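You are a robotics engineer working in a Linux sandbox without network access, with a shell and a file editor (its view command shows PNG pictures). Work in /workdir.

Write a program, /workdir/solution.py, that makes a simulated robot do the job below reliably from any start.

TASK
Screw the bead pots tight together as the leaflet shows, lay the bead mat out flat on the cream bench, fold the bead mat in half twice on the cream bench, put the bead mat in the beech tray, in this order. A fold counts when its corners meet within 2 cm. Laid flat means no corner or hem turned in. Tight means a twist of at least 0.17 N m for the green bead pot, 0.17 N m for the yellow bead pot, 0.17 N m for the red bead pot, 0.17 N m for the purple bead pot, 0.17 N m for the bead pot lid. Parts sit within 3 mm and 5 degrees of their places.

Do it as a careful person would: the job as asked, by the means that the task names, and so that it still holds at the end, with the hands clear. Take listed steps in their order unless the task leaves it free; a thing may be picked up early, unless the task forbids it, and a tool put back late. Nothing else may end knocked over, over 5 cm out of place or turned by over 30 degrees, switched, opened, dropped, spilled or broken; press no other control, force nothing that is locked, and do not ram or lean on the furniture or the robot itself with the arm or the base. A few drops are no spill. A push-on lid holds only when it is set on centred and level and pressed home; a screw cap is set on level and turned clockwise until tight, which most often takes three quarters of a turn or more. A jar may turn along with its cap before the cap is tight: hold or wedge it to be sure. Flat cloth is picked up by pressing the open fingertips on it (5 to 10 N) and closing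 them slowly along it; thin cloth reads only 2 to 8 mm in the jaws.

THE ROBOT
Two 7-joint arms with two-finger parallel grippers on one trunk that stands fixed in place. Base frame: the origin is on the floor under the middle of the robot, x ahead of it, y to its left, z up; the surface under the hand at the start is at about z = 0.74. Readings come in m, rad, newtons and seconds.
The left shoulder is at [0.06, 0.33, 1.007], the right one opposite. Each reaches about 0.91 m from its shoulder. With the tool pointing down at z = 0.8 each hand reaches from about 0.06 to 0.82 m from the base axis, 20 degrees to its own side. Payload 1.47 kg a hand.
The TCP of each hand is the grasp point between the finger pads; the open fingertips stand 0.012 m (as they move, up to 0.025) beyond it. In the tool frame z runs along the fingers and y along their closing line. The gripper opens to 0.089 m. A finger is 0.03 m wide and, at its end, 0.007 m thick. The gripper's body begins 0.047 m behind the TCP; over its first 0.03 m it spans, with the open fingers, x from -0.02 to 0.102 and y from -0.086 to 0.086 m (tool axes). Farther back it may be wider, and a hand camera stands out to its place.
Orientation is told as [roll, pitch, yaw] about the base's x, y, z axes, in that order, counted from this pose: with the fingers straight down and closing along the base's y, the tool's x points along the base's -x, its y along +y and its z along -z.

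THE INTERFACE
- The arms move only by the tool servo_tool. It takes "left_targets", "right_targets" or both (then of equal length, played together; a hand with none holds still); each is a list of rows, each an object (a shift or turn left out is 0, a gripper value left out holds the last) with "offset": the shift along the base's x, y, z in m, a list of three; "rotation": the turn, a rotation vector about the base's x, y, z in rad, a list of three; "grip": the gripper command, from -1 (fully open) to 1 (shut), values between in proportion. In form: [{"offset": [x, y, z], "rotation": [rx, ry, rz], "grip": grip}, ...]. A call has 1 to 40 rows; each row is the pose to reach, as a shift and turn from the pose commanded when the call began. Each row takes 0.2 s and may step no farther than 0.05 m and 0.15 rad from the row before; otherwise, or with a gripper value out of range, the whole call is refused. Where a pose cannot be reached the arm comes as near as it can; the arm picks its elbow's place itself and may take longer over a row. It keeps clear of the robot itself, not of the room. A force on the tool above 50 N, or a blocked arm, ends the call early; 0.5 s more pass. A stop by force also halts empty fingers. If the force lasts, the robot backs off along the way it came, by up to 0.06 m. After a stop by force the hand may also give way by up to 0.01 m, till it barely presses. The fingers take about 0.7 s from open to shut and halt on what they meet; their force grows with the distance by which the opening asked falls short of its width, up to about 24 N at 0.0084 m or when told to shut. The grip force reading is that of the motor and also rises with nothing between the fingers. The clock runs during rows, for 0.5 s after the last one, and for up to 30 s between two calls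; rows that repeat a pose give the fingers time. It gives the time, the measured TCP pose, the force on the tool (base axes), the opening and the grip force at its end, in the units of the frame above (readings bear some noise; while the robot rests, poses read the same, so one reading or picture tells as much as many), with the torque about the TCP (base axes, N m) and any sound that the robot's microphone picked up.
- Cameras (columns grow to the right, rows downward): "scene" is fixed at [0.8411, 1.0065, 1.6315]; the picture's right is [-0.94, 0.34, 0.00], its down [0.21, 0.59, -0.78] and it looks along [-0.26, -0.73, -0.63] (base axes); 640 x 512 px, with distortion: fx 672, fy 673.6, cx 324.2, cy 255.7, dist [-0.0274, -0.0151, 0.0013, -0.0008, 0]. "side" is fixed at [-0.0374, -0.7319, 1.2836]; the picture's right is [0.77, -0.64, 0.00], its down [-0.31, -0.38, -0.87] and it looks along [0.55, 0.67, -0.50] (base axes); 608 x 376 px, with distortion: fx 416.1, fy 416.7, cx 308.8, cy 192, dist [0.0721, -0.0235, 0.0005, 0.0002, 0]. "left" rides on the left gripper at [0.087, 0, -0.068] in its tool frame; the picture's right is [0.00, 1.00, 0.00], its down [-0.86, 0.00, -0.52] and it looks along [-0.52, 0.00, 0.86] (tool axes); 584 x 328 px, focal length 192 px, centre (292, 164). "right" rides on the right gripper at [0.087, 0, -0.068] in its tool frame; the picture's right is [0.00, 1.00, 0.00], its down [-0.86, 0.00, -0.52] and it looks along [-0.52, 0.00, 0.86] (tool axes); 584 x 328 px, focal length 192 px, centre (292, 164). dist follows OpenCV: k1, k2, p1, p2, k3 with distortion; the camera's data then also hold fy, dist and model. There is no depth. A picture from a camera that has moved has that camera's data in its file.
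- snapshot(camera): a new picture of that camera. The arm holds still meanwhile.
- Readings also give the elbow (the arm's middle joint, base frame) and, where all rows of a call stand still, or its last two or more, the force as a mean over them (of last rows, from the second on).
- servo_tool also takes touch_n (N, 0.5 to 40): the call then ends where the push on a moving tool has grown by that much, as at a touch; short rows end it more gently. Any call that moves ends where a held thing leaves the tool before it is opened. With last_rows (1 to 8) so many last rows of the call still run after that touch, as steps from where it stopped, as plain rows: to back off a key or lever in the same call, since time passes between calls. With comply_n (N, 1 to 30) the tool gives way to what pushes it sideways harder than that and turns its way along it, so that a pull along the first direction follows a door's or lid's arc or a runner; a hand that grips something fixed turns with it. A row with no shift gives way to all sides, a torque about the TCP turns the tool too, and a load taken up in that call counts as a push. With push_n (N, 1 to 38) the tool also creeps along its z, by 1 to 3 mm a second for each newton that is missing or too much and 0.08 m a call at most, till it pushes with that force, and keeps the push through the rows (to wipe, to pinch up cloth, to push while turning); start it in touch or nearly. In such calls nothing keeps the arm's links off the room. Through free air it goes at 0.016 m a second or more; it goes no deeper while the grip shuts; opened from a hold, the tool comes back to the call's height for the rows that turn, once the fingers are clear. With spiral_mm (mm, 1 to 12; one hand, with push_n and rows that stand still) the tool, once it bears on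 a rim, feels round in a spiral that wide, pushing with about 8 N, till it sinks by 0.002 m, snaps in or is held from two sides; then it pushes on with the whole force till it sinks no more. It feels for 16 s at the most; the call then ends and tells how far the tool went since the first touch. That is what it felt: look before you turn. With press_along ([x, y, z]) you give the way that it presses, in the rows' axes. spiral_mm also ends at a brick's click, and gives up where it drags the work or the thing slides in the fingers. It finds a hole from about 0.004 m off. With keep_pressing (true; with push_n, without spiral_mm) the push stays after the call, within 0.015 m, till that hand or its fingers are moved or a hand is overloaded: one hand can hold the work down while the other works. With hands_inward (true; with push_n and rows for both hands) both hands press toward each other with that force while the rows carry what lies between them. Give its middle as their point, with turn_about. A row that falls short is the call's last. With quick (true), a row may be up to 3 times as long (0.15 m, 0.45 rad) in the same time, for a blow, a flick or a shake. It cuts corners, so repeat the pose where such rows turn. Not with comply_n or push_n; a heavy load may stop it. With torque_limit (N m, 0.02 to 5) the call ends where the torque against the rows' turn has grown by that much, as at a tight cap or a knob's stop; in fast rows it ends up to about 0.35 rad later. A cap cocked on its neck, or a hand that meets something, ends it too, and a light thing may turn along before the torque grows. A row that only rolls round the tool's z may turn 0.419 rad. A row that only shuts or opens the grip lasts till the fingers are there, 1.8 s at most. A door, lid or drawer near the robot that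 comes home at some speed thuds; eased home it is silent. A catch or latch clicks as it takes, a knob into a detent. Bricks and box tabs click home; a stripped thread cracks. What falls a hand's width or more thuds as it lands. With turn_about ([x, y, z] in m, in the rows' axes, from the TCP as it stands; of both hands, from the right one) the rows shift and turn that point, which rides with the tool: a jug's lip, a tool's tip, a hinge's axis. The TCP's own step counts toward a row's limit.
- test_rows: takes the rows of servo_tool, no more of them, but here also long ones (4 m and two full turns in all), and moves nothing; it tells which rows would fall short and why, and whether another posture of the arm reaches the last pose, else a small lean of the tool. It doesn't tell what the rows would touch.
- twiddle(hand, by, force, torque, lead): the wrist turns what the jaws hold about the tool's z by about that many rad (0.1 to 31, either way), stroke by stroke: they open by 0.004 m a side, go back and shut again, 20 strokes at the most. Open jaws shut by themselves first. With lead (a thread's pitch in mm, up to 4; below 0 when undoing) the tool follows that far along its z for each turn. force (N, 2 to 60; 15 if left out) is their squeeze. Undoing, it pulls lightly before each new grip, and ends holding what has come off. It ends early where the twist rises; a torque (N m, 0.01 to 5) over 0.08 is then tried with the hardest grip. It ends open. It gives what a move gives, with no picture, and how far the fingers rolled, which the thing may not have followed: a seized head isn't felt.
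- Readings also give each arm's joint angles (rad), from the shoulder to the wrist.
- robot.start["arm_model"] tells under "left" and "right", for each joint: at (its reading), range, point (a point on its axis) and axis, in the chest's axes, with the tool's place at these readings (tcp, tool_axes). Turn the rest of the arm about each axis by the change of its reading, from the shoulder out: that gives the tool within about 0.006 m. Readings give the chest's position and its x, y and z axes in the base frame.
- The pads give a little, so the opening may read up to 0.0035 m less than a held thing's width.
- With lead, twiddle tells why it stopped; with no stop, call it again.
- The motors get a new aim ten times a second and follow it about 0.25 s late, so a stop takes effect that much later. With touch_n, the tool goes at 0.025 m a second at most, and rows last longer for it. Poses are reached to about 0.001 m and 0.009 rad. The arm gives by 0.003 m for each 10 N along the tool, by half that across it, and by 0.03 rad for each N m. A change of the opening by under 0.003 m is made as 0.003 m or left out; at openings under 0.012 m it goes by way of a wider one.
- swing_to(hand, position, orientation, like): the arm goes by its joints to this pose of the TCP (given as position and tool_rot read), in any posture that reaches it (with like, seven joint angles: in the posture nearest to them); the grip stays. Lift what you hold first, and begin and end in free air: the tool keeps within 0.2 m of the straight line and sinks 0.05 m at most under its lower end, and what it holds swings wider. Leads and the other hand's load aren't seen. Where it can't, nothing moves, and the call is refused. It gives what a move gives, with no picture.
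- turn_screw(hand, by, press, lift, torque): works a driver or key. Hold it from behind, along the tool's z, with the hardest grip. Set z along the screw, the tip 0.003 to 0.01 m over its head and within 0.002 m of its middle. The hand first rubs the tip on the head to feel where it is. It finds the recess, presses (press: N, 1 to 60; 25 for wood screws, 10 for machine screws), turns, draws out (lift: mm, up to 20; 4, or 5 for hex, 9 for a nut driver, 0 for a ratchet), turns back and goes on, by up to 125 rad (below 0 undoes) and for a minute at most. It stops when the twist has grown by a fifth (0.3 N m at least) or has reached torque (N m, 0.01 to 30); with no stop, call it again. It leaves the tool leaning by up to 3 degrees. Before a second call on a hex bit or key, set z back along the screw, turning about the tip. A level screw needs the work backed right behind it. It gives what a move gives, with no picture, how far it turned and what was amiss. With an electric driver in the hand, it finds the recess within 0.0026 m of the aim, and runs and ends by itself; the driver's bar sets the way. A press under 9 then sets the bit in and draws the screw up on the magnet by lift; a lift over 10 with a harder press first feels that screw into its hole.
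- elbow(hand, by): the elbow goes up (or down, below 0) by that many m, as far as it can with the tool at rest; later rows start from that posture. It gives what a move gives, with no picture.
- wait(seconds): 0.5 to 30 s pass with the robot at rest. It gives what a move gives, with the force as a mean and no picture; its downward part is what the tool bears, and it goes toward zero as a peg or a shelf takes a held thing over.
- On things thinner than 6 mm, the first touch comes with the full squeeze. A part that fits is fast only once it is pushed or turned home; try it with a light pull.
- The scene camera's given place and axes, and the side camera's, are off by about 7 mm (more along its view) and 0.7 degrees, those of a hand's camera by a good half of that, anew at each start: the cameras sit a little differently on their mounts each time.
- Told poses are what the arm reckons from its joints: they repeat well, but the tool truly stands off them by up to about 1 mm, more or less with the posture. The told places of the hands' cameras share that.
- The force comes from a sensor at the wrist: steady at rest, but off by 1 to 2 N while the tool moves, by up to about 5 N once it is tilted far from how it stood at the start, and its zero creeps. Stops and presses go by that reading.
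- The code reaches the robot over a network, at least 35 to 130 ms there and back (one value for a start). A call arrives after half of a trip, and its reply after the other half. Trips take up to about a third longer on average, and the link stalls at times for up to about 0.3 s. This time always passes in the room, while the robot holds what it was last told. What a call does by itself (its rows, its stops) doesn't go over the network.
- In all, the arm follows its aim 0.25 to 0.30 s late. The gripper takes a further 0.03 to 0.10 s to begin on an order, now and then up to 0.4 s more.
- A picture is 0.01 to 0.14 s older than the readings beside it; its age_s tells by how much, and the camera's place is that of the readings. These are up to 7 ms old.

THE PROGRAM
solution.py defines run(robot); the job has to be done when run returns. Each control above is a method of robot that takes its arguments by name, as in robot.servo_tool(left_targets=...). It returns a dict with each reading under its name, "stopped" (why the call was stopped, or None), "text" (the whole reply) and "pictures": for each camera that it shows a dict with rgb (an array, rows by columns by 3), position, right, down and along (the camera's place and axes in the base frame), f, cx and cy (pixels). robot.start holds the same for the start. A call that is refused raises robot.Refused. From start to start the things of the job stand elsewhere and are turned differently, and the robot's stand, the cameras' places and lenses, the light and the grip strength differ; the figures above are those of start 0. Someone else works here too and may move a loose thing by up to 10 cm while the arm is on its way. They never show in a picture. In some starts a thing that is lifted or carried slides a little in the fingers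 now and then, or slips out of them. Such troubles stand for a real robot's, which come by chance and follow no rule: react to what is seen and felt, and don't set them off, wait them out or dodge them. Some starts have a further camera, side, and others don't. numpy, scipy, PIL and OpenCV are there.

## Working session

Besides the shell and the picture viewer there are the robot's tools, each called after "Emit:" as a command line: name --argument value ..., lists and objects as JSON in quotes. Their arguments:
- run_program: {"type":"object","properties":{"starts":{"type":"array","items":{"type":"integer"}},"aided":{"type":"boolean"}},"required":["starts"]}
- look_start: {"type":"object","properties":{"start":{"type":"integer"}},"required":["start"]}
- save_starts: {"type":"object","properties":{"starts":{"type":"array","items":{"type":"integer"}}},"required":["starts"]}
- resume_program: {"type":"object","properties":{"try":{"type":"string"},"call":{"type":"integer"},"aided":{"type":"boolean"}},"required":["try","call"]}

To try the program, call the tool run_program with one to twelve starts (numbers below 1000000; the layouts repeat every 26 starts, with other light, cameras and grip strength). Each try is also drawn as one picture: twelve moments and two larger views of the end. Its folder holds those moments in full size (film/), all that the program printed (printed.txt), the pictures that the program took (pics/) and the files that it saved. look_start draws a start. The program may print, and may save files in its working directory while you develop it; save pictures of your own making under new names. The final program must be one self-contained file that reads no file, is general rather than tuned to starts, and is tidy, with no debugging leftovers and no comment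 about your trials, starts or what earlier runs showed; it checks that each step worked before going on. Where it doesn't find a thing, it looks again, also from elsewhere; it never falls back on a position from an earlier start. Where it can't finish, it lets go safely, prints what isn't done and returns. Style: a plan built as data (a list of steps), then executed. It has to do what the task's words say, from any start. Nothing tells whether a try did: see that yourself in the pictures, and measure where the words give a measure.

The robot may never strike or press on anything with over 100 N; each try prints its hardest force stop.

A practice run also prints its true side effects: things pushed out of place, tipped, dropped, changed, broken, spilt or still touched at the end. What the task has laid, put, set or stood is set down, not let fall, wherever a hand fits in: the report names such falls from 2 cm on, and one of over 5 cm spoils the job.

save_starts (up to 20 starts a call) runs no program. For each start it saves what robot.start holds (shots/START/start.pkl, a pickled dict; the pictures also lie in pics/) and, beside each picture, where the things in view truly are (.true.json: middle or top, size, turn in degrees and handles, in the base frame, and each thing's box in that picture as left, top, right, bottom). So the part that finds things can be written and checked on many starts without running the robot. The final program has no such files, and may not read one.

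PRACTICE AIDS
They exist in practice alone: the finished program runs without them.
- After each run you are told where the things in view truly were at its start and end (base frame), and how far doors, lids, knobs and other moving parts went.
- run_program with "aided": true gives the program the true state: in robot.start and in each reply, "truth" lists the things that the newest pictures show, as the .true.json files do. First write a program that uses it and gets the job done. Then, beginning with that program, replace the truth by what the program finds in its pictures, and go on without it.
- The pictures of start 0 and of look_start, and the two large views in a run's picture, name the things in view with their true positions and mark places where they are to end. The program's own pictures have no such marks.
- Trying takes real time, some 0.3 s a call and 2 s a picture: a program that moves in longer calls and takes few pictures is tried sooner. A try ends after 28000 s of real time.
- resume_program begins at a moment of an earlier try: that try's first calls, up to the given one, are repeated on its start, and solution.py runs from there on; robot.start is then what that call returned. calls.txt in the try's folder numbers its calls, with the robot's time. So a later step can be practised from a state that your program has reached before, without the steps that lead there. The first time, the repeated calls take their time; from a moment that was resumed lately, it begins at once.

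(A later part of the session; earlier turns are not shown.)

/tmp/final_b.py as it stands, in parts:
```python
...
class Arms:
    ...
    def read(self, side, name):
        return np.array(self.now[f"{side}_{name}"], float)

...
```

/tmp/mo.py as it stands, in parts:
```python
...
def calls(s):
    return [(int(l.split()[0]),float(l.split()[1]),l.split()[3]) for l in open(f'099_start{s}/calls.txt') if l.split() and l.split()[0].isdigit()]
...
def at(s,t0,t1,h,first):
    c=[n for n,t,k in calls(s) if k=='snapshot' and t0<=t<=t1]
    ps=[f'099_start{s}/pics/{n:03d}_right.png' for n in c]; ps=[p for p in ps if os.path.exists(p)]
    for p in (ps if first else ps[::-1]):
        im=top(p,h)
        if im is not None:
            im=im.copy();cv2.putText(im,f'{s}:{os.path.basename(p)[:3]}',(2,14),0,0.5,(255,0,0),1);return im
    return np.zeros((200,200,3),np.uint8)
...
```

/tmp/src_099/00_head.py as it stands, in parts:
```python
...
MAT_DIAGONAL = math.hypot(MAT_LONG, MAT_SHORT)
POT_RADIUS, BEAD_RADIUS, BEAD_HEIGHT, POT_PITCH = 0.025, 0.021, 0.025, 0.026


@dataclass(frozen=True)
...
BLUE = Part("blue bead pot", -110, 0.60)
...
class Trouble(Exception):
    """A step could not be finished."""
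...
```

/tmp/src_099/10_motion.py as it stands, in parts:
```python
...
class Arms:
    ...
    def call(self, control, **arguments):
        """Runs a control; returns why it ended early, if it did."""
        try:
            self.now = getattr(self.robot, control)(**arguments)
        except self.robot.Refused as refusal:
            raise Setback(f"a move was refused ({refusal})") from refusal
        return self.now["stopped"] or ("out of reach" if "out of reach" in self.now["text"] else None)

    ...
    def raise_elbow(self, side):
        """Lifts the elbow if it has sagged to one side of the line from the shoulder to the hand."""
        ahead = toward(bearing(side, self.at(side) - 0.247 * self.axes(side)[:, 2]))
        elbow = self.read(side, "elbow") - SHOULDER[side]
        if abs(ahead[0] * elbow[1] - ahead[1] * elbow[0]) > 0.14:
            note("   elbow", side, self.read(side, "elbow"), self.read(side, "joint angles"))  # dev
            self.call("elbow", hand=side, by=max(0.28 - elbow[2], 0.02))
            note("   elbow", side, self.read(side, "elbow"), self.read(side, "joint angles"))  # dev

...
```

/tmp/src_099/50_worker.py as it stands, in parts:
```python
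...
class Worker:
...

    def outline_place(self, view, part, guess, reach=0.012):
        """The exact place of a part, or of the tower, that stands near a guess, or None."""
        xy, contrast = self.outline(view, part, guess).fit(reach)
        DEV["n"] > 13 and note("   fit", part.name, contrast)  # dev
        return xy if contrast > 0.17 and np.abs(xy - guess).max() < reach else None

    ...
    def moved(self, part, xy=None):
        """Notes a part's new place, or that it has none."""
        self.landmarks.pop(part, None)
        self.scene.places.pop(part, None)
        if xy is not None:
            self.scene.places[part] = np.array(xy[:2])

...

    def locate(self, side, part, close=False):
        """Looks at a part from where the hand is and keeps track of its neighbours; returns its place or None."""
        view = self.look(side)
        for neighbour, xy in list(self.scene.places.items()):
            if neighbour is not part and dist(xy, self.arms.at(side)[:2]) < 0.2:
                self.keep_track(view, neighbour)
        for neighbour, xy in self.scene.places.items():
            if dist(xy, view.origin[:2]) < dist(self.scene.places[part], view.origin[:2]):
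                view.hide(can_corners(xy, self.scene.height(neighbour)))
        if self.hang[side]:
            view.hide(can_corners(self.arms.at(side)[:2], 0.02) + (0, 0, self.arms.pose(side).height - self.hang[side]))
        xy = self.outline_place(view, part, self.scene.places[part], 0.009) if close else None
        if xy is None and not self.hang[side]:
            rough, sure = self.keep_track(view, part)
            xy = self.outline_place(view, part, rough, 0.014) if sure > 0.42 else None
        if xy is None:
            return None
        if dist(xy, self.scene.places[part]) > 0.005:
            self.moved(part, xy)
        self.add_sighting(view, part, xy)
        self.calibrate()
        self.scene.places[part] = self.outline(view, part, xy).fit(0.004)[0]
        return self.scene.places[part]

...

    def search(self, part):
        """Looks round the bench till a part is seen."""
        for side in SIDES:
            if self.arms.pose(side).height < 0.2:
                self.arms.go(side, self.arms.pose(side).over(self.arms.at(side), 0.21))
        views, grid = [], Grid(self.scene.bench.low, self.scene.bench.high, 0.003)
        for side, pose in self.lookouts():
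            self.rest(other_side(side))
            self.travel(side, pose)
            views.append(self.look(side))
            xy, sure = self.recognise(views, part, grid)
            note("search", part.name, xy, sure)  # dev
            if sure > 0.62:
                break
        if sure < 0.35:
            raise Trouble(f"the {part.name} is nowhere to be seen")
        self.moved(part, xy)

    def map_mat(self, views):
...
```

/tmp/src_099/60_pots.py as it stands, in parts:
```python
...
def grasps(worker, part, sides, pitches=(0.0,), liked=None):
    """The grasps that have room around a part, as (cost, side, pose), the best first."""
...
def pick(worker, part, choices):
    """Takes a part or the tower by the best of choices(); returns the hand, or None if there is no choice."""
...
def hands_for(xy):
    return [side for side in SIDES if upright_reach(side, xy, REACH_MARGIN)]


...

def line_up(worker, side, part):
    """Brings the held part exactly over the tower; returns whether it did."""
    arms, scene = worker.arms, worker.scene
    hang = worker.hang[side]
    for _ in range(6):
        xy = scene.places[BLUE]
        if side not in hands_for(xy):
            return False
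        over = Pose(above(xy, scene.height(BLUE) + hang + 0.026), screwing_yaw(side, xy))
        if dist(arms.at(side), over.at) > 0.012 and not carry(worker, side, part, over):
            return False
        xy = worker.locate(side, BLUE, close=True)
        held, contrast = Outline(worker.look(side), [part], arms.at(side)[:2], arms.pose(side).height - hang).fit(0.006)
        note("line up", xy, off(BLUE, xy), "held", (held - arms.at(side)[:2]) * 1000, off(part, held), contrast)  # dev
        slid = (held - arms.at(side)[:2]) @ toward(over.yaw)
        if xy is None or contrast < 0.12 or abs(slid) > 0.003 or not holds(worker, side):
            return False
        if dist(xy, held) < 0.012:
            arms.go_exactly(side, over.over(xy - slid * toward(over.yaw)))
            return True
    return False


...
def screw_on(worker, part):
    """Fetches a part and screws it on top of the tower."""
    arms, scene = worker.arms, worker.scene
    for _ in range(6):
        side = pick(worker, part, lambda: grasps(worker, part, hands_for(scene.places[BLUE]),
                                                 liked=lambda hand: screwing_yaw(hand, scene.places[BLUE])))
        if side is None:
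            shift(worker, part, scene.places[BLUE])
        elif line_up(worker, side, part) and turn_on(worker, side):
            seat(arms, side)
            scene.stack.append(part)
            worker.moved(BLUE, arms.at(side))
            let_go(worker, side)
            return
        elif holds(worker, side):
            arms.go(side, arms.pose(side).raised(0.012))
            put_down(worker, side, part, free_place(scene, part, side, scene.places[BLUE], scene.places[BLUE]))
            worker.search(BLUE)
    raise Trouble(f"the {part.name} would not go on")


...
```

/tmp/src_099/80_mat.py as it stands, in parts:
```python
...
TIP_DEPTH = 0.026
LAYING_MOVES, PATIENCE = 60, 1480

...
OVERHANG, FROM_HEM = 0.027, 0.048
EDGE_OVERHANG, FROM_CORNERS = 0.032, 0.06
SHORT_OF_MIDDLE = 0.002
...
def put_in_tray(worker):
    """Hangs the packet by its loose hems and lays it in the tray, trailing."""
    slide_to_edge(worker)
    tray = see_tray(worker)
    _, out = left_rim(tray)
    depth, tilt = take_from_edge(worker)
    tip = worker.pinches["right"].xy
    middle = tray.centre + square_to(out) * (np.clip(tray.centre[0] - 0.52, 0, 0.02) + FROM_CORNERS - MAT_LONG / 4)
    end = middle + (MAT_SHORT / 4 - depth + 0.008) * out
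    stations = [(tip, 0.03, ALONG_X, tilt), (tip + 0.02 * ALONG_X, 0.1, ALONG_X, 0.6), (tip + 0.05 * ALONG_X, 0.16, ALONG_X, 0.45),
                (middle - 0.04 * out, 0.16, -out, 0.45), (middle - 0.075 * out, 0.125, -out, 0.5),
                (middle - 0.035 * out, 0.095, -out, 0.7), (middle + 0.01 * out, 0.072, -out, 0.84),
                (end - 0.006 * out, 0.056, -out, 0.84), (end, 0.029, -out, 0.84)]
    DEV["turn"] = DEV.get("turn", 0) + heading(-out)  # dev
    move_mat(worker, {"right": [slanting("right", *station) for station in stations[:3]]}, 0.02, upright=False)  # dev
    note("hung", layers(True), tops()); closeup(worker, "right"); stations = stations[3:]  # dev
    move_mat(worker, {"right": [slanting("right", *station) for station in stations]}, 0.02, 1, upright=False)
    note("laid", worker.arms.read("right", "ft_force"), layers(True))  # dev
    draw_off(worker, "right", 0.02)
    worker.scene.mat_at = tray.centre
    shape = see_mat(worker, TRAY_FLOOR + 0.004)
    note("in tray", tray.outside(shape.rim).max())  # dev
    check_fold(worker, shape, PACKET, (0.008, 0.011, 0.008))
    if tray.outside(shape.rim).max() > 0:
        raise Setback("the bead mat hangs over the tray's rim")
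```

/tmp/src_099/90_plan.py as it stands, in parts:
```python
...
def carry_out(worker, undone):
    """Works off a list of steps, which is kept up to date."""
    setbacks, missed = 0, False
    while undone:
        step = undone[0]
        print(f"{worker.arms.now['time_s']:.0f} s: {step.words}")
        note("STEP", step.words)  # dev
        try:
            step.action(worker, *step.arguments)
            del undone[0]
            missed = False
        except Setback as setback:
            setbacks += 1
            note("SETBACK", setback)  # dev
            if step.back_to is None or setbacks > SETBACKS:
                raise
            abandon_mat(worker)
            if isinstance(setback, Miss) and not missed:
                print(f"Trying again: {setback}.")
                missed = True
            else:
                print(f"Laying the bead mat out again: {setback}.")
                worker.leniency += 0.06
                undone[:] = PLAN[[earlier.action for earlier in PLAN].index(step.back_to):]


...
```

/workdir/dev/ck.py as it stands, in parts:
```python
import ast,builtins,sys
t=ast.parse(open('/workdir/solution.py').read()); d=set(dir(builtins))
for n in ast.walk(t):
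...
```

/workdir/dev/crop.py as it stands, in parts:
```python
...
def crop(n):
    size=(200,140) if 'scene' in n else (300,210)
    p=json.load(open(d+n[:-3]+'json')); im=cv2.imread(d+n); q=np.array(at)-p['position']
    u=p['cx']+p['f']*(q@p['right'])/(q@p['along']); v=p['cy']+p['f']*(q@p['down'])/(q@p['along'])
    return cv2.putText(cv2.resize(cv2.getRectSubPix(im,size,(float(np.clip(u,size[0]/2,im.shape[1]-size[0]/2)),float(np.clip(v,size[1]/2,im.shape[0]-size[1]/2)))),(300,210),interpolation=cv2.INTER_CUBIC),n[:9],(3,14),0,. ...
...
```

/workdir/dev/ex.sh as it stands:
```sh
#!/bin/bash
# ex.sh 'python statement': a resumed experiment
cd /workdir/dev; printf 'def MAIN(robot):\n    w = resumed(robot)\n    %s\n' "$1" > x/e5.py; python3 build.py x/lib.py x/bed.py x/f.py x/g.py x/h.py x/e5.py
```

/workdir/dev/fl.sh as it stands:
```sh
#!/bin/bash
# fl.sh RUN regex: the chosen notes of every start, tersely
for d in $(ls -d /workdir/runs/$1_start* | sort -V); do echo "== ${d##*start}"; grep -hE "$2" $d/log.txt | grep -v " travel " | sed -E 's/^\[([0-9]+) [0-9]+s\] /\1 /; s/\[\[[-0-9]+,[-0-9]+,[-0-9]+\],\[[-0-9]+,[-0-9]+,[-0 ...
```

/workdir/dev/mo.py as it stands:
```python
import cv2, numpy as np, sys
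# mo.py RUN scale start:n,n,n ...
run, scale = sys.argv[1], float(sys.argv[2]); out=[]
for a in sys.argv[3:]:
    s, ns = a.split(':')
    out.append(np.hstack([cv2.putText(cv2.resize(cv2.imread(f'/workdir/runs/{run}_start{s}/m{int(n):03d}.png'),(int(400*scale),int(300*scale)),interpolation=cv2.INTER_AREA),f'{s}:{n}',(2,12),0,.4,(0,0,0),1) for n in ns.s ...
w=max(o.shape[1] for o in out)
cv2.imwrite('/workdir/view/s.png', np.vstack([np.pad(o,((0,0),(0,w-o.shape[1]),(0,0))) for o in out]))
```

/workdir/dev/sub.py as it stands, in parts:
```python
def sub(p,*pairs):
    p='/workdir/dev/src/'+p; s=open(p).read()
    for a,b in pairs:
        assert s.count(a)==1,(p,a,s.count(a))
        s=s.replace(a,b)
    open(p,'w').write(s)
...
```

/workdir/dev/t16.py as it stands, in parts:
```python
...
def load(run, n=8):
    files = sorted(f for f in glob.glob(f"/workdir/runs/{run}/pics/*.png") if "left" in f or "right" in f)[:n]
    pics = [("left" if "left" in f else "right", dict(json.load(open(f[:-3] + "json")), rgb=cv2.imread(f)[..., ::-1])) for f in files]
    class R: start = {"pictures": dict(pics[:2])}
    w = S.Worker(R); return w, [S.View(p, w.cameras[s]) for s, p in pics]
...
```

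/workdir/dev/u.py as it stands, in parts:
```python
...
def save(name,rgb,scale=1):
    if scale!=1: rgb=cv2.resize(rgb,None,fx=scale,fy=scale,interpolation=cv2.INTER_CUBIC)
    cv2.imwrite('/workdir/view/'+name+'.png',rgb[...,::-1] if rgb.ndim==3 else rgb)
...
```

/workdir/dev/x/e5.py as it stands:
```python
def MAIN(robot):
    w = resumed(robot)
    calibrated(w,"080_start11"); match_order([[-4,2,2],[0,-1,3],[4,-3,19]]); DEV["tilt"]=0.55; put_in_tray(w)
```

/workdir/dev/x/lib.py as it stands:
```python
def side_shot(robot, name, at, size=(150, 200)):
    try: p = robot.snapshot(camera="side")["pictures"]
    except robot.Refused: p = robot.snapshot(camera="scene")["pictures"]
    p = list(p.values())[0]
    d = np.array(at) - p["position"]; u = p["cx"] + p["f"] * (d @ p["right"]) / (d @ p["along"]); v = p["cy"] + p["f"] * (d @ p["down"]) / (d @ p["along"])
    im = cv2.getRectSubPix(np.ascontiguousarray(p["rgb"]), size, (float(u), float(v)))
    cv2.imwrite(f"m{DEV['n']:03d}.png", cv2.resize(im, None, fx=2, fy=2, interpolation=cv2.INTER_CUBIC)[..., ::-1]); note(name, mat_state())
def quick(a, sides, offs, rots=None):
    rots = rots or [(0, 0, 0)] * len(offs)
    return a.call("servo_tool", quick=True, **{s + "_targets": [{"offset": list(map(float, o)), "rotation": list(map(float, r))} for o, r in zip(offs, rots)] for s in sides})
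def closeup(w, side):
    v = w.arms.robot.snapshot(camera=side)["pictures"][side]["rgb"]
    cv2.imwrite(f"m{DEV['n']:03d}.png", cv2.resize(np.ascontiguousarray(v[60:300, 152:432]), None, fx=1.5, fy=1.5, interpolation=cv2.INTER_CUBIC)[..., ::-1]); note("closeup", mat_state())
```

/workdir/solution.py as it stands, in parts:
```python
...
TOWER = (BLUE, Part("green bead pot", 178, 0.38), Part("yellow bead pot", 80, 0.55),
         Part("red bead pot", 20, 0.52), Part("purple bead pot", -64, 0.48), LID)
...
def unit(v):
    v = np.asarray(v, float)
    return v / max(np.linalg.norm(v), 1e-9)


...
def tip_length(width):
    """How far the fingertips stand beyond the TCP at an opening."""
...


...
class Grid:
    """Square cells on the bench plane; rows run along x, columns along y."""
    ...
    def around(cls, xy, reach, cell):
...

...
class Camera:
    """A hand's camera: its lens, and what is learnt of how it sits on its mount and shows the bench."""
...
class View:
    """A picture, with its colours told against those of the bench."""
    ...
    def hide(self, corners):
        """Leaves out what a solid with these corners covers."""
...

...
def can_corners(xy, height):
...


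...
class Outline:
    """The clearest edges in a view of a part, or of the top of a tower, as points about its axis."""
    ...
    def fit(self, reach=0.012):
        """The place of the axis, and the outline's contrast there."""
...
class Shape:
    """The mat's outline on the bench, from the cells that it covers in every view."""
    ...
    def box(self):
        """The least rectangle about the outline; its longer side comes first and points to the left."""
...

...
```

View /workdir/runs/099_start111/film.png

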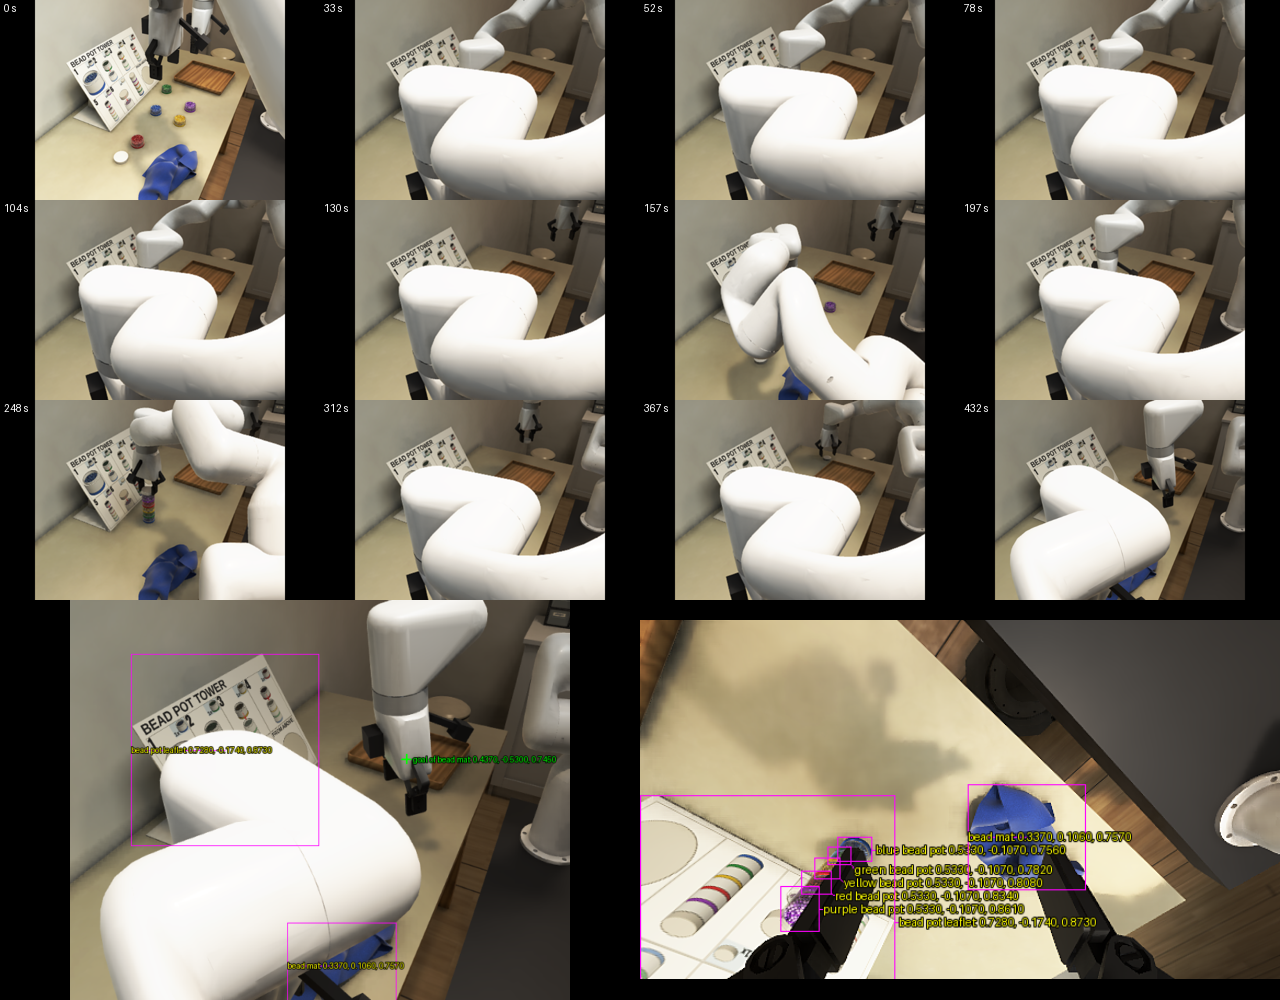

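```bash
cd /workdir/runs; ls 099_start100/pics/*.png | grep -v "000_" | grep -cE "left|right"; grep -c snapshot 099_start100/calls.txt; python3 - <<'EOF'
s=open('/tmp/mo.py').read()
s=s.replace('''    c=[n for n,t,k in calls(s) if k=='snapshot' and t0<=t<=t1]
    ps=[f'099_start{s}/pics/{n:03d}_right.png' for n in c]; ps=[p for p in ps if os.path.exists(p)]
''','''    al=sorted([p for p in glob.glob(f'099_start{s}/pics/*.png') if ('left' in p or 'right' in p) and '/000_' not in p],key=lambda p:int(os.path.basename(p).split('_')[0]))
    sn=[t for n,t,k in calls(s) if k=='snapshot']
    ps=[p for p,t in zip(al,sn) if t0<=t<=t1 and 'right' in p]
''')
open('/tmp/mo.py','w').write(s)
EOF
python3 /tmp/mo.py; sed -n '/ 84\.[0-9] s/,$p' 099_start102/calls.txt | awk '{printf "%s:%s ", int($2), substr($4,1,2)}' | cut -c1-900
```

```text
103
103
84:se 88:se 90:el 95:se 97:se 97:sn 99:se 100:se 100:sn 102:se 103:se 104:se 107:se 107:sn 108:sn 108:se 111:se 112:se 114:se 119:se 123:se 123:sn 124:se 124:sn 129:se 133:se 133:sn 135:se 136:se 136:sn 138:se 139:se 140:se 143:se 143:sn 143:sn 144:se 147:se 150:se 151:se 152:se 153:se 158:se 162:se 162:sn 167:se 171:se 171:sn 173:se 174:se 174:sn 176:se 177:se 178:se 181:se 181:sn 181:sn 182:se 185:se 188:se 189:se 190:se 191:se 196:se 200:se 200:sn 205:se 209:se 209:sn 211:se 212:se 212:sn 214:se 215:se 216:se 219:se 219:sn 220:sn 220:se 224:se 226:se 227:se 228:se 229:se 234:se 238:se 238:sn 243:se 247:se 247:sn 248:se 250:se 250:sn 252:se 253:se 254:se 257:se 257:sn 258:sn 259:se 262:se 264:se 265:se 266:se 267:se 273:se 276:se 276:sn 282:se 285:se 286:sn 287:se 289:se 289:sn 290:se 291:se 293:se 295:se 296:se 297:se 302:se 306:se 306:sn 
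```

View /tmp/v.png

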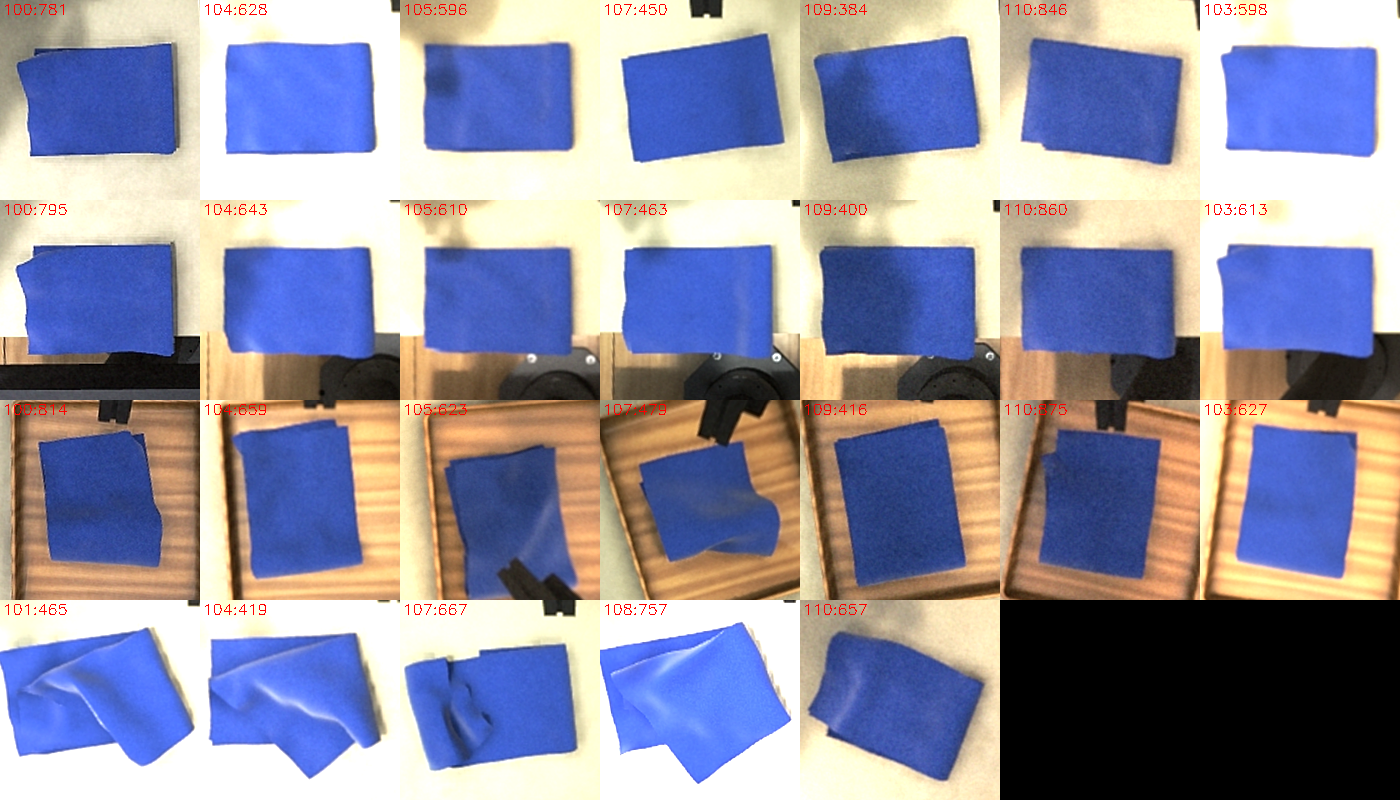

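```bash
cd /workdir/dev; cat src/35_shape.py; sed -n 110,175p src/30_find.py
```

```text
# ---------------------------------------------------------------- the mat's outline

@dataclass(frozen=True)
class Tip:
    """A corner of the mat's outline, with the two ways in which the outline leaves it."""
    xy: np.ndarray
    arms: np.ndarray

    @property
    def inward(self):
        return unit(self.arms.sum(0))

    @property
    def angle(self):
        return math.acos(np.clip(self.arms[0] @ self.arms[1], -1, 1))

    def arms_toward(self, xy):
        """The arms, that one first which points more nearly at a place."""
        return self.arms[np.argsort(-self.arms @ (xy - self.xy))]


class Shape:
    """The mat's outline on the bench, from the cells that it covers in every view."""

    def __init__(self, views, grid, height=0.002):
        points = above(grid.points, height)
        share = np.min([np.where(view.sample(view.clear, points) > 0.99, view.sample(mat_share(view), points), np.inf)
                        for view in views], axis=0)
        self.grid, self.unseen = grid, np.isinf(share)
        covered = cv2.GaussianBlur(np.where(self.unseen, 0, share).astype(np.float32), (0, 0), 0.7) > 0.5
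        self.mask = ndimage.binary_fill_holes(largest_patch(covered))
        self.share = self.mask.sum() * grid.cell ** 2 / (MAT_LONG * MAT_SHORT)
        contours = cv2.findContours(self.mask.astype(np.uint8), cv2.RETR_EXTERNAL, cv2.CHAIN_APPROX_NONE)[0]
        self.rim = grid.place(contours[0][:, 0, ::-1]) if contours else np.zeros((1, 2))

    @property
    def found(self):
        return self.share > 0.1

    @property
    def whole(self):
        """Whether the views show the mat and all of its rim."""
        return self.found and (ndimage.binary_dilation(self.mask, iterations=2) & self.unseen).sum() < 12

    @property
    def centre(self):
        return self.grid.points[self.mask].mean(0)

    @property
    def box(self):
        """The least rectangle about the outline; its longer side comes first and points to the left."""
        centre, size, degrees = cv2.minAreaRect(self.rim.astype(np.float32))
        return Box(np.array(centre), np.sort(size)[::-1], math.radians(degrees + 90 * (size[1] > size[0])) % math.pi)

    @property
    def corners(self):
        """The outermost points toward the box's corners: near left, near right, far right and far left."""
        local = self.box.local(self.rim)
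        return self.rim[[np.argmax(local @ signs) for signs in ((1, 1), (-1, 1), (-1, -1), (1, -1))]]

    @property
    def lacks(self):
        """By how much the sides are shorter than the mat's: near, right, far and left."""
        return np.tile((MAT_LONG, MAT_SHORT), 2) - np.linalg.norm(self.corners - np.roll(self.corners, -1, 0), axis=1)

    @property
    def diagonal_lacks(self):
        """The same for the diagonal that starts at each corner."""
        return MAT_DIAGONAL - np.linalg.norm(self.corners - np.roll(self.corners, 2, 0), axis=1)

    @property
    def shortfall(self):
        return np.maximum(self.lacks, 0).sum()

    @property
    def dents(self):
        """How far the outline strays from the straight lines between its corners."""
        quad = self.corners.astype(np.float32)
        return max(abs(cv2.pointPolygonTest(quad, tuple(point), True)) for point in self.rim)

    @property
    def blunt(self):
        """Which of the corners are not sharp, as one is that is turned in."""
        sharp = self.tips(widest=1.95)
        return np.array([not any(dist(tip.xy, corner) < 0.01 for tip in sharp) for corner in self.corners])

    def tips(self, span=0.03, widest=2.3):
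        """The outline's corners, the sharpest first."""
        count = round(span / self.grid.cell / 1.1)
        ahead, behind = (np.roll(self.rim, shift, 0) - self.rim for shift in (-count, count))
        angles = (np.arctan2(*behind.T[::-1]) - np.arctan2(*ahead.T[::-1])) % math.tau
        if cv2.contourArea(self.rim.astype(np.float32), oriented=True) < 0:
            angles = math.tau - angles
        angles = ndimage.gaussian_filter1d(angles, 1.0, mode="wrap")
        sharpest = (angles == ndimage.minimum_filter1d(angles, 2 * count - 1, mode="wrap")) & (angles < widest)
        return [Tip(self.rim[i], np.array([unit(ahead[i]), unit(behind[i])]))
                for i in sorted(np.flatnonzero(sharpest), key=lambda i: angles[i])]


def largest_patch(mask):
    labels, count = ndimage.label(mask)
    return labels == 1 + np.argmax(np.bincount(labels.ravel(), minlength=2)[1:]) if count else mask



    def contrast(image, weight, inner, outer):
        values = view.sample(image, points) * weight
        middle, ring = (grid.ring_mean(values, *span) / np.maximum(grid.ring_mean(weight, *span), 0.05)
                        for span in ((0, 0.018), (inner, outer)))
        return middle, ring

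    if part is LID:
        bluer, lighter, pale = view.whiteness()
        pale = view.sample(pale, points)
        gains = [np.subtract(*contrast(image, pale, 0.032, 0.042)) for image in (bluer, lighter + 0.3 * bluer)]
        response = np.clip(np.minimum(*gains), 0, 1) * grid.ring_mean(pale, 0, 0.02) ** 2
    else:
        middle, ring = contrast(view.tint(part.hue, part.strength), seen, 0.042, 0.052)
        response = middle - ring
        if part is BLUE:
            beads = grid.ring_mean(view.sample(view.dots(), above(grid.points, foot + BEAD_HEIGHT)), 0, 0.015)
            beads = np.clip((beads - 0.008) / 0.02, 0, 1)
            response = (middle - (1 - 0.7 * beads) * ring) * (0.55 + 0.45 * beads)
    nearness = (0.35 / np.linalg.norm(points - view.origin, axis=-1)) ** 2
    return response, np.clip(5 * grid.ring_mean(seen, 0, 0.025) - 4, 0, 1) * nearness


def wall_response(view, part, grid, foot):
    """How much the wall of a pot inside a tower would show that pot's colour, for a tower on each cell."""
    facing = view.origin[:2] - grid.points
    wall = grid.points + POT_RADIUS * facing / np.linalg.norm(facing, axis=-1, keepdims=True)
    tint = cv2.GaussianBlur(view.tint(part.hue, 0.3 * part.strength) * view.clear, (0, 0), 1.0)
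    return np.clip(1.6 * grid.ring_mean(view.sample(tint, above(wall, foot + 0.006)), 0, 0.008), 0, 1)


def spot(views, stack, grid, allowed=True):
    """The rough place of a part, or of a tower of parts, by all views together, and how sure it is."""
    (top, foot), *lower = levels(stack)
    total = weights = 0.0
    for view in views:
        response, weight = top_response(view, top, grid, foot)
        walls = [wall_response(view, part, grid, foot) for part, foot in lower[:3]]
        total = total + weight * (2 * response + sum(walls)) / (2 + len(walls))
        weights = weights + weight
    return grid.best(total / np.maximum(weights, 0.4) * allowed)


class Outline:
    """The clearest edges in a view of a part, or of the top of a tower, as points about its axis."""

    def __init__(self, view, stack, guess, foot=0.0):
        self.view, self.guess = view, np.asarray(guess, float)
        near = heading(view.origin[:2] - guess) + np.linspace(-1.5, 1.5, 32)
        (top, foot), *lower = levels(stack, foot)
        if top is LID:
            arcs = [(top, np.linspace(0, math.tau, 56, endpoint=False), POT_RADIUS - 0.0003, foot + top.height, 1.0),
                    (top, near[4:-4], POT_RADIUS, foot, 0.7)]
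        else:
            arcs = [(top, near, POT_RADIUS, foot, 1.0), (top, near[2:-2], BEAD_RADIUS, foot + top.height, 0.45),
                    (top, near[2:-2] + math.pi, BEAD_RADIUS, foot + BEAD_HEIGHT, 0.6)]
        arcs += [(part, near, POT_RADIUS, foot, 0.6) for part, foot in lower[:1]]
        rows = np.array([(*(radius * toward(a)), z, *toward(a), 0.0, weight, TOWER.index(part))
                         for part, angles, radius, z, weight in arcs for a in angles])
        self.points, self.weights = rows[:, :3], rows[:, 6]
        self.parts = [(part, rows[:, 7] == TOWER.index(part), self.images(part)) for part in stack[-2:]]
        self.on_bench = rows[:, 2] == 0
        rim = above(guess, 0.0) + self.points
        normals = view.pixels(rim + 0.001 * rows[:, 3:6]) - view.pixels(rim)
        self.normals = normals / np.linalg.norm(normals, axis=-1, keepdims=True)
```

```bash
cd /workdir/runs; cat > /tmp/tr.py <<'EOF'
import sys,json,glob,os,numpy as np,cv2
sys.path.insert(0,'/workdir')
import solution as S
from PIL import Image
def pic(p):
    j=json.load(open(p.replace('.png','.json'))); j['rgb']=np.asarray(Image.open(p).convert('RGB')); return j
def go(d,n,c,label):
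    cam=S.Camera(pic(f'{d}/pics/{n}_right.png'))
    first=sorted(glob.glob(f'{d}/pics/*_right.png'))[0]
    S.View(pic(first),cam)
    v=S.View(pic(f'{d}/pics/{n}_right.png'),cam)
    s=S.Shape([v],S.Grid.around(c,0.2,0.002),0.009)
    corner=s.rim[np.argmax(s.rim@(1,1))]
    hull=cv2.convexHull(s.rim.astype(np.float32))
    near=s.rim[np.linalg.norm(s.rim-corner,axis=1)<0.06]
    notch=max(cv2.pointPolygonTest(hull,tuple(p),True) for p in near)
    print(d,label,'over',((s.box.size-S.PACKET)*1000).round(),'dents',round(s.dents*1000,1),'share',round(s.share,3),'notch',round(notch*1000,1),s.whole)
for s,n,c,l in [(100,814,(.42,-.39),''),(104,659,(.49,-.33),''),(105,623,(.56,-.38),''),(107,479,(.64,-.58),''),(109,416,(.54,-.4),''),(110,875,(.52,-.37),'bad40'),(103,627,(.45,-.43),'good')]:
    go(f'099_start{s}',n,c,l)
go('097_start11',281,(.48,-.38),'bad81'); go('098_start11',281,(.48,-.38),'good')
for d,l in (('093_start58',''),('093_start60',''),('093_start63','')):
    n=sorted(glob.glob(f'{d}/pics/*_right.png'))[-1].split('/')[-1][:3]
    try: go(d,n,(.5,-.4),l)
    except Exception as e: print(d,e)
al=sorted([p for p in glob.glob('099_start102/pics/*.png') if ('left' in p or 'right' in p) and '/000_' not in p])
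sn=[float(l.split()[1]) for l in open('099_start102/calls.txt') if 'snapshot' in l]
ps=[p for p,t in zip(al,sn) if 106<t<109 or 142<t<144.5]; print(ps)
al=sorted([p for p in glob.glob('099_start111/pics/*.png') if ('left' in p or 'right' in p) and '/000_' not in p])
sn=[float(l.split()[1]) for l in open('099_start111/calls.txt') if 'snapshot' in l]
qs=[p for p,t in zip(al,sn) if 235<t<252]; print(qs,[t for t in sn if 218<t<320])
ims=[np.asarray(Image.open(p).convert('RGB').crop((142,100,442,328)).resize((600,456))) for p in (ps[0],qs[-1])]
Image.fromarray(np.hstack(ims)).save('/tmp/v.png')
EOF
python3 /tmp/tr.py; sed -n 175,215p /workdir/dev/src/30_find.py
```

```text
099_start100  over [-11.  12.] dents 11.5 share 0.227 notch 3.3 True
099_start104  over [ 3. 12.] dents 10.0 share 0.26 notch 9.6 True
099_start105  over [-3.  7.] dents 44.7 share 0.22 notch 3.6 False
099_start107  over [-23.  14.] dents 16.5 share 0.189 notch 2.8 False
099_start109  over [8. 8.] dents 7.6 share 0.266 notch 3.2 True
099_start110 bad40 over [-6. 14.] dents 16.9 share 0.242 notch 8.9 False
099_start103 good over [-2.  5.] dents 7.3 share 0.244 notch 4.0 True
097_start11 bad81 over [-8. 10.] dents 6.9 share 0.251 notch 3.0 True
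098_start11 good over [3. 7.] dents 4.1 share 0.261 notch 2.7 True
093_start58  over [-175. -125.] dents 0.0 share 0.0 notch -0.0 False
093_start60  over [ 5. 11.] dents 5.4 share 0.271 notch 6.5 True
093_start63  over [ 4. 16.] dents 10.7 share 0.271 notch 9.3 True
['099_start102/pics/084_left.png', '099_start102/pics/085_left.png', '099_start102/pics/109_left.png', '099_start102/pics/110_left.png']
['099_start111/pics/187_left.png', '099_start111/pics/188_left.png'] [230.6, 233.3, 240.4, 240.6, 266.4, 273.6, 276.4, 281.9, 289.7, 294.8, 298.7, 301.4, 311.6, 311.7]

    def images(self, part):
        if part is LID:
            return [cv2.GaussianBlur(image, (0, 0), 0.7) for image in (self.view.light, self.view.whiteness()[0])]
        return self.view.light, self.view.tint(part.hue, part.strength * 1.3)

    def steps(self, pixels):
        """How much like the edge that belongs there each pixel looks, and whether it is in sight."""
        inner, outer = pixels - 1.3 * self.normals, pixels + 1.3 * self.normals
        likeness = np.zeros(pixels.shape[:-1])
        for part, own, images in self.parts:
            light, colour = (View.at_pixels(image, inner[..., own, :]) - View.at_pixels(image, outer[..., own, :])
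                             for image in images)
            if part is LID:
                likeness[..., own] = 0.6 * np.tanh(np.abs(light) / 0.12) + 0.2 * np.tanh(colour / 0.5) - 0.1
            else:
                likeness[..., own] = 0.6 * np.tanh((colour + 0.5 * self.on_bench[own] * np.maximum(-light, 0)) / 0.4)
        return likeness, View.at_pixels(self.view.clear, outer)

    def fit(self, reach=0.012):
        """The place of the axis, and the outline's contrast there."""
        xy, contrast = self.guess, 0.0
        for span, cell in ((reach, 0.001), (0.00125, 0.00025)):
            grid = Grid.around(xy, span + cell / 4, cell)
            steps, seen = self.steps(self.view.pixels(above(grid.points, 0.0)[:, :, None] + self.points))
            seen = seen * self.weights
            xy, contrast = grid.best((steps * seen).sum(-1) / np.maximum(seen.sum(-1), 0.7 * self.weights.sum()))
        return xy, contrast

    def stretches(self, xy):
        """Where the edge runs, stretch by stretch: points about the axis, their pixels and the edge's normals."""
        pixels = self.view.pixels(above(xy, 0.0) + self.points)
        shifts = np.linspace(-1, 1, 41) * (1.0 + 0.05 * np.ptp(pixels[:, 0]))
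        steps, seen = self.steps(pixels + shifts[:, None, None] * self.normals)
        steps = ndimage.gaussian_filter(steps * (seen > 0.99).all(0), (1.5, 1.5), mode="nearest")
        best = steps.argmax(0)
        good = (self.weights == 1) & (steps.max(0) > 0.17) & (best > 0) & (best < len(shifts) - 1)
        good &= np.arange(len(good)) % 4 == 1
        return self.points[good], (pixels + shifts[best, None] * self.normals)[good], self.normals[good]
```

View /tmp/v.png

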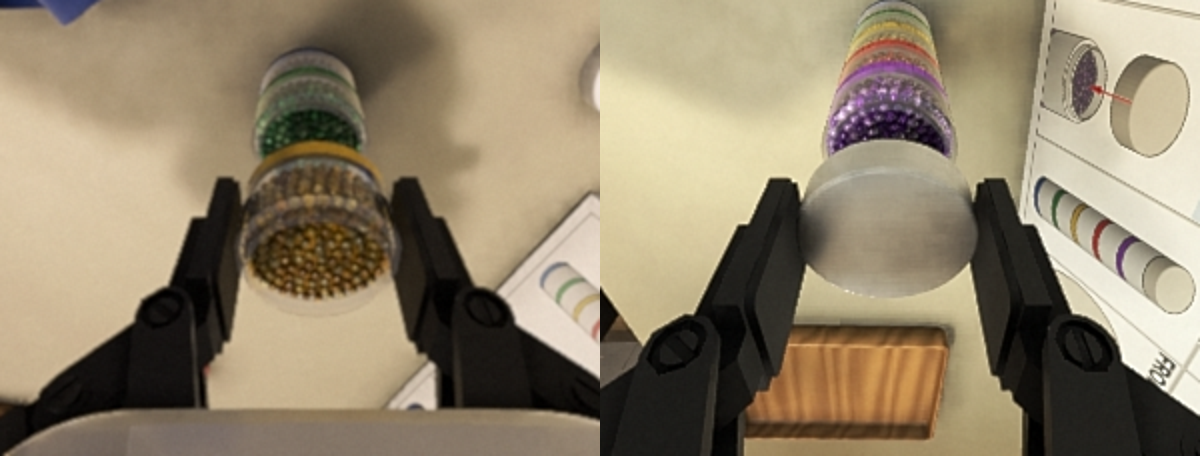

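```bash
cd /workdir/runs; cat > /tmp/lu.py <<'EOF'
import sys,json,glob,numpy as np
sys.path.insert(0,'/workdir')
import solution as S
from PIL import Image
def pic(p):
    j=json.load(open(p.replace('.png','.json'))); j['rgb']=np.asarray(Image.open(p).convert('RGB')); return j
for d,n,xy,k in (('099_start102','084',(.499,.161),2),('099_start102','109',(.499,.161),2),('099_start111','187',(.533,-.107),5)):
    p0=pic(f'{d}/pics/000_left.png'); cam=S.Camera(p0); S.View(p0,cam)
    j=pic(f'{d}/pics/{n}_left.png'); v=S.View(j,cam)
    part=S.TOWER[k]; o=np.array(j['position']); a=np.array(j['along']); h=S.unit(a[:2])
    tcp=o+np.array([*(0.087*h),-0.068]); depth=0.010 if k==5 else 0.023
    hang=part.height-depth+S.tip_length(0.05)
    held,c=S.Outline(v,[part],tcp[:2],tcp[2]-0.74-hang).fit(0.006)
    v.hide(S.can_corners(tcp[:2],0.02)+(0,0,tcp[2]-0.74-hang))
    t,c2=S.Outline(v,list(S.TOWER[:k]),np.array(xy)).fit(0.009)
    print(d,n,'held',((held-tcp[:2])@h*1000).round(1),round(c,3),'tower',((t-xy)*1000).round(1),round(c2,3),'tcp',tcp.round(4))
EOF
python3 /tmp/lu.py; cat /workdir/dev/x/full.py; grep -n "cap\|1000" /workdir/dev/devlog.py | head
```

```text
099_start102 084 held 1.3 0.282 tower [5.9 1.2] 0.164 tcp [0.5019 0.1605 0.8529]
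099_start102 109 held 0.3 0.279 tower [6.2 0.9] 0.146 tcp [0.4988 0.1596 0.853 ]
099_start111 187 held -2.5 0.197 tower [-1.6  9.9] 0.261 tcp [ 0.5359 -0.1014  0.9253]
def MAIN(robot):
    DEV["cap"] = 1000
    _run(robot)
9:    return None if t is None or xy is None else ("err", ((np.array(xy) - t["centre"][:2]) * 1000).round(1).tolist())
15:    return (f"B{[round(v * 1000) for v in np.subtract(b['centre'], (0, 0, .74))]}/{b['tilt']:.0f} ".replace(", ", ",") +
16:            " ".join(f"{(u['centre'][2] - l['centre'][2]) * 1000:.0f}:{(l['yaw'] - u['yaw']) % 360:.0f}" for l, u in zip(on, on[1:])) +
17:            f" top{((np.array(on[-1]['centre']) - b['centre'])[:2] * 1000).round().astype(int).tolist()}/{on[-1]['tilt']:.0f}")
26:            if DEV["t"] > DEV.get("cap", 1150): raise RuntimeError("dev time cap")
40:    DEV["cap"] = 1e9
50:    d = lambda i, j: round(dist(c[i], c[j]) * 1000)
51:    return f"open {t['lies_open']} top {round((t['top_z'] - .74) * 1000)} d01,23,03,12,02,13 {[d(0,1), d(2,3), d(0,3), d(1,2), d(0,2), d(1,3)]} " + str((c * 1000).round().astype(int).tolist()).replace(" ", "")
87:    return round(1000 * (max(D[0][3], D[1][2]) if D[0][1] > .25 and D[2][3] > .25 else np.max(D)))
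102:    mm = lambda v: str((v * 1000).round().astype(int).tolist()).replace(" ", "")
```

```bash
cd /workdir/dev; cat > /tmp/e.py <<'EOF'
from sub import *
sub('10_motion.py', ('by=max(0.28 - elbow[2], 0.02))','by=float(np.clip(0.28 - elbow[2], 0.02, 0.39)))'))
sub('00_head.py', ('''0.025, 0.021, 0.025, 0.026
''','''0.025, 0.021, 0.025, 0.026
CLEAR_OUTLINE, FAINT_OUTLINE = 0.17, 0.115
'''))
sub('50_worker.py',
 ('def outline_place(self, view, part, guess, reach=0.012):','def outline_place(self, view, part, guess, reach=0.012, least=CLEAR_OUTLINE):'),
 ('contrast > 0.17 and','contrast > least and'),
 ('def locate(self, side, part, close=False):','def locate(self, side, part, close=False, least=CLEAR_OUTLINE):'),
 ('self.scene.places[part], 0.009) if close','self.scene.places[part], 0.009, least) if close'),
 ('''    def search(self, part):
        """Looks round the bench till a part is seen."""''','''    def search(self, part, near=None):
        """Looks round the bench till a part is seen; if it is near a place, it is sought only there."""'''),
 ('''        views, grid = [], Grid(self.scene.bench.low, self.scene.bench.high, 0.003)
''','''        bench, views = self.scene.bench, []
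        grid = Grid(bench.low, bench.high, 0.003) if near is None else Grid.around(near, 0.13, 0.003)
'''),
 ('''        if sure < 0.35:
            raise Trouble(f"the {part.name} is nowhere to be seen")
        self.moved(part, xy)
''','''        if sure > 0.35:
            self.moved(part, xy)
        elif near is None:
            raise Trouble(f"the {part.name} is nowhere to be seen")
'''))
sub('60_pots.py',
 ('def line_up(worker, side, part):','def line_up(worker, side, part, least):'),
 ('xy = worker.locate(side, BLUE, close=True)','xy = worker.locate(side, BLUE, close=True, least=least)'),
 ('''    for _ in range(6):
        side = pick(worker, part, lambda: grasps(worker, part, hands_for(scene.places[BLUE]),''',
  '''    for attempt in range(8):
        side = pick(worker, part, lambda: grasps(worker, part, hands_for(scene.places[BLUE]),'''),
 ('elif line_up(worker, side, part) and','elif line_up(worker, side, part, FAINT_OUTLINE if attempt else CLEAR_OUTLINE) and'),
 ('''scene.places[BLUE], scene.places[BLUE]))
            worker.search(BLUE)''','''scene.places[BLUE], scene.places[BLUE]))
            worker.search(BLUE, scene.places[BLUE])'''))
sub('80_mat.py', ('FROM_CORNERS = 0.032, 0.06','FROM_CORNERS = 0.032, 0.072'), ('PACKET, (0.008, 0.011, 0.008))','PACKET, (0.012, 0.016, 0.012))'),
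 ('PATIENCE = 60, 1480','PATIENCE = 90, 7000'))
sub('90_plan.py', ('worker.leniency += 0.06','worker.leniency += 0.04'))
EOF
PYTHONPATH=. python3 /tmp/e.py; python3 build.py --final; python3 ck.py x; python3 -m py_compile ../solution.py && cp ../solution.py /tmp/final_c.py
# a practice copy of the final file that stops once the pots' time is over
python3 - <<'EOF'
s=open('/workdir/solution.py').read()
a='''        step = undone[0]
'''
assert s.count(a)==1
s=s.replace(a,a+'''        if worker.arms.now["time_s"] > 235:
            raise Trouble("practice stop")
''')
a='''        try:
            self.now = getattr'''
assert s.count(a)==1
s=s.replace(a,'''        if self.now["time_s"] > 345:
            raise Trouble("practice stop")
'''+a)
open('/workdir/solution.py','w').write(s)
EOF
```

```text
undefined set()
unused [] []
```

```bash
cd /workdir/dev; cp ../solution.py /tmp/practice_pots.py; ./ex.sh 'calibrated(w,"080_start11"); match_order([[-4,2,2],[0,-1,3],[4,-3,19]]); DEV["tilt"]=0.8; put_in_tray(w)'
```

```text
(no output)
```

Emit:
resume_program --try "083_start11" --call 197 --aided true

```text
start 11: the program ran to its end; ended at 463 s after 50 calls; force stops 0; side effects: none; picture: runs/100_start11/film.png
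truly, at the start (base frame, m): blue bead pot middle [0.634, -0.041, 0.756], turned 82.0 degrees; green bead pot middle [0.413, -0.046, 0.756], turned -60.0 degrees; yellow bead pot middle [0.555, 0.132, 0.756], turned -67.0 degrees; red bead pot middle [0.584, 0.042, 0.756], turned 88.0 degrees; purple bead pot middle [0.526, -0.113, 0.756], turned 71.0 degrees; bead pot lid middle [0.619, 0.237, 0.747], turned -8.0 degrees; bead mat middle [0.47, 0.307, 0.758], its own corners [[0.419, 0.42, 0.754], [0.502, 0.33, 0.75], [0.48, 0.265, 0.771], [0.494, 0.382, 0.741]], 26% lying open; cream bench top [0.587, -0.04, 0.74], turned -90.0 degrees; beech tray top [0.48, -0.381, 0.745], turned -86.0 degrees; beech tray middle [0.48, -0.381, 0.752], turned -86.0 degrees; bead pot leaflet middle [0.781, -0.04, 0.873], turned -90.0 degrees
truly, at the end (base frame, m): blue bead pot middle [0.533, -0.63, 0.756], turned 10.0 degrees; green bead pot middle [0.658, -0.626, 0.756], turned -45.0 degrees; yellow bead pot middle [0.694, 0.525, 0.756], turned -43.0 degrees; red bead pot middle [0.633, 0.526, 0.756], turned 93.0 degrees; purple bead pot middle [0.597, -0.626, 0.756], turned 70.0 degrees; bead pot lid middle [0.571, 0.527, 0.747], turned -51.0 degrees; bead mat middle [0.484, -0.363, 0.753], its own corners [[0.555, -0.288, 0.748], [0.554, -0.294, 0.75], [0.552, -0.297, 0.763], [0.549, -0.291, 0.747]], 25% lying open; cream bench top [0.587, -0.04, 0.74], turned -90.0 degrees; beech tray top [0.48, -0.382, 0.745], turned -86.0 degrees; beech tray middle [0.48, -0.382, 0.752], turned -86.0 degrees; bead pot leaflet middle [0.781, -0.04, 0.873], turned -90.0 degrees
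```

```bash
cd /workdir/dev; cp /tmp/final_c.py ../solution.py; ./fl.sh 100 'folded\?|scooped|SETBACK|slid|hung|laid \[|in tray| ! |Error' 200
```

```text
== 11
9 folded? [4.7 8. ] -1 0.266 4.5 Q[[-4,2,2],[0,-1,3],[4,-3,19]] GAP 20
16 slid Q[[-4,2,1],[0,-1,4],[1,-3,20]] top 17
30 ! servo_tool None ["right hand out of reach,approached as far as the arm can: row 6 (row 6: the arm would meet the robot's body; short by 0.005 m and 0 rad)"]
37 scooped right 0 0.0043 [ 0.4 -0.4 5.9] Q[[-4,3,4],[1,-1,9],[20,-1,26]] rim -332/15 -329/11 -325/37 -328/20
39 hung Q[[-22,7,20],[-40,36,26],[-41,52,33]] top 181
42 laid [-0.4 -0.3 -0.4] Q[[-4,6,3],[5,6,13],[16,11,28]]
48 in tray -0.0296
48 folded? [-7.1 10.1] -2 0.244 5.8 Q[[-3,6,1],[3,5,3],[6,3,16]] GAP 18
```

```bash
cd /workdir; sed -e 's/\["time_s"\] > 345/["time_s"] > 185/' -e 's/\["time_s"\] > 235/["time_s"] > 150/' /tmp/practice_pots.py > solution.py; grep -n "practice stop" -B1 solution.py
```

```text
187-        if self.now["time_s"] > 185:
188:            raise Trouble("practice stop")
--
2287-        if worker.arms.now["time_s"] > 150:
2288:            raise Trouble("practice stop")
```

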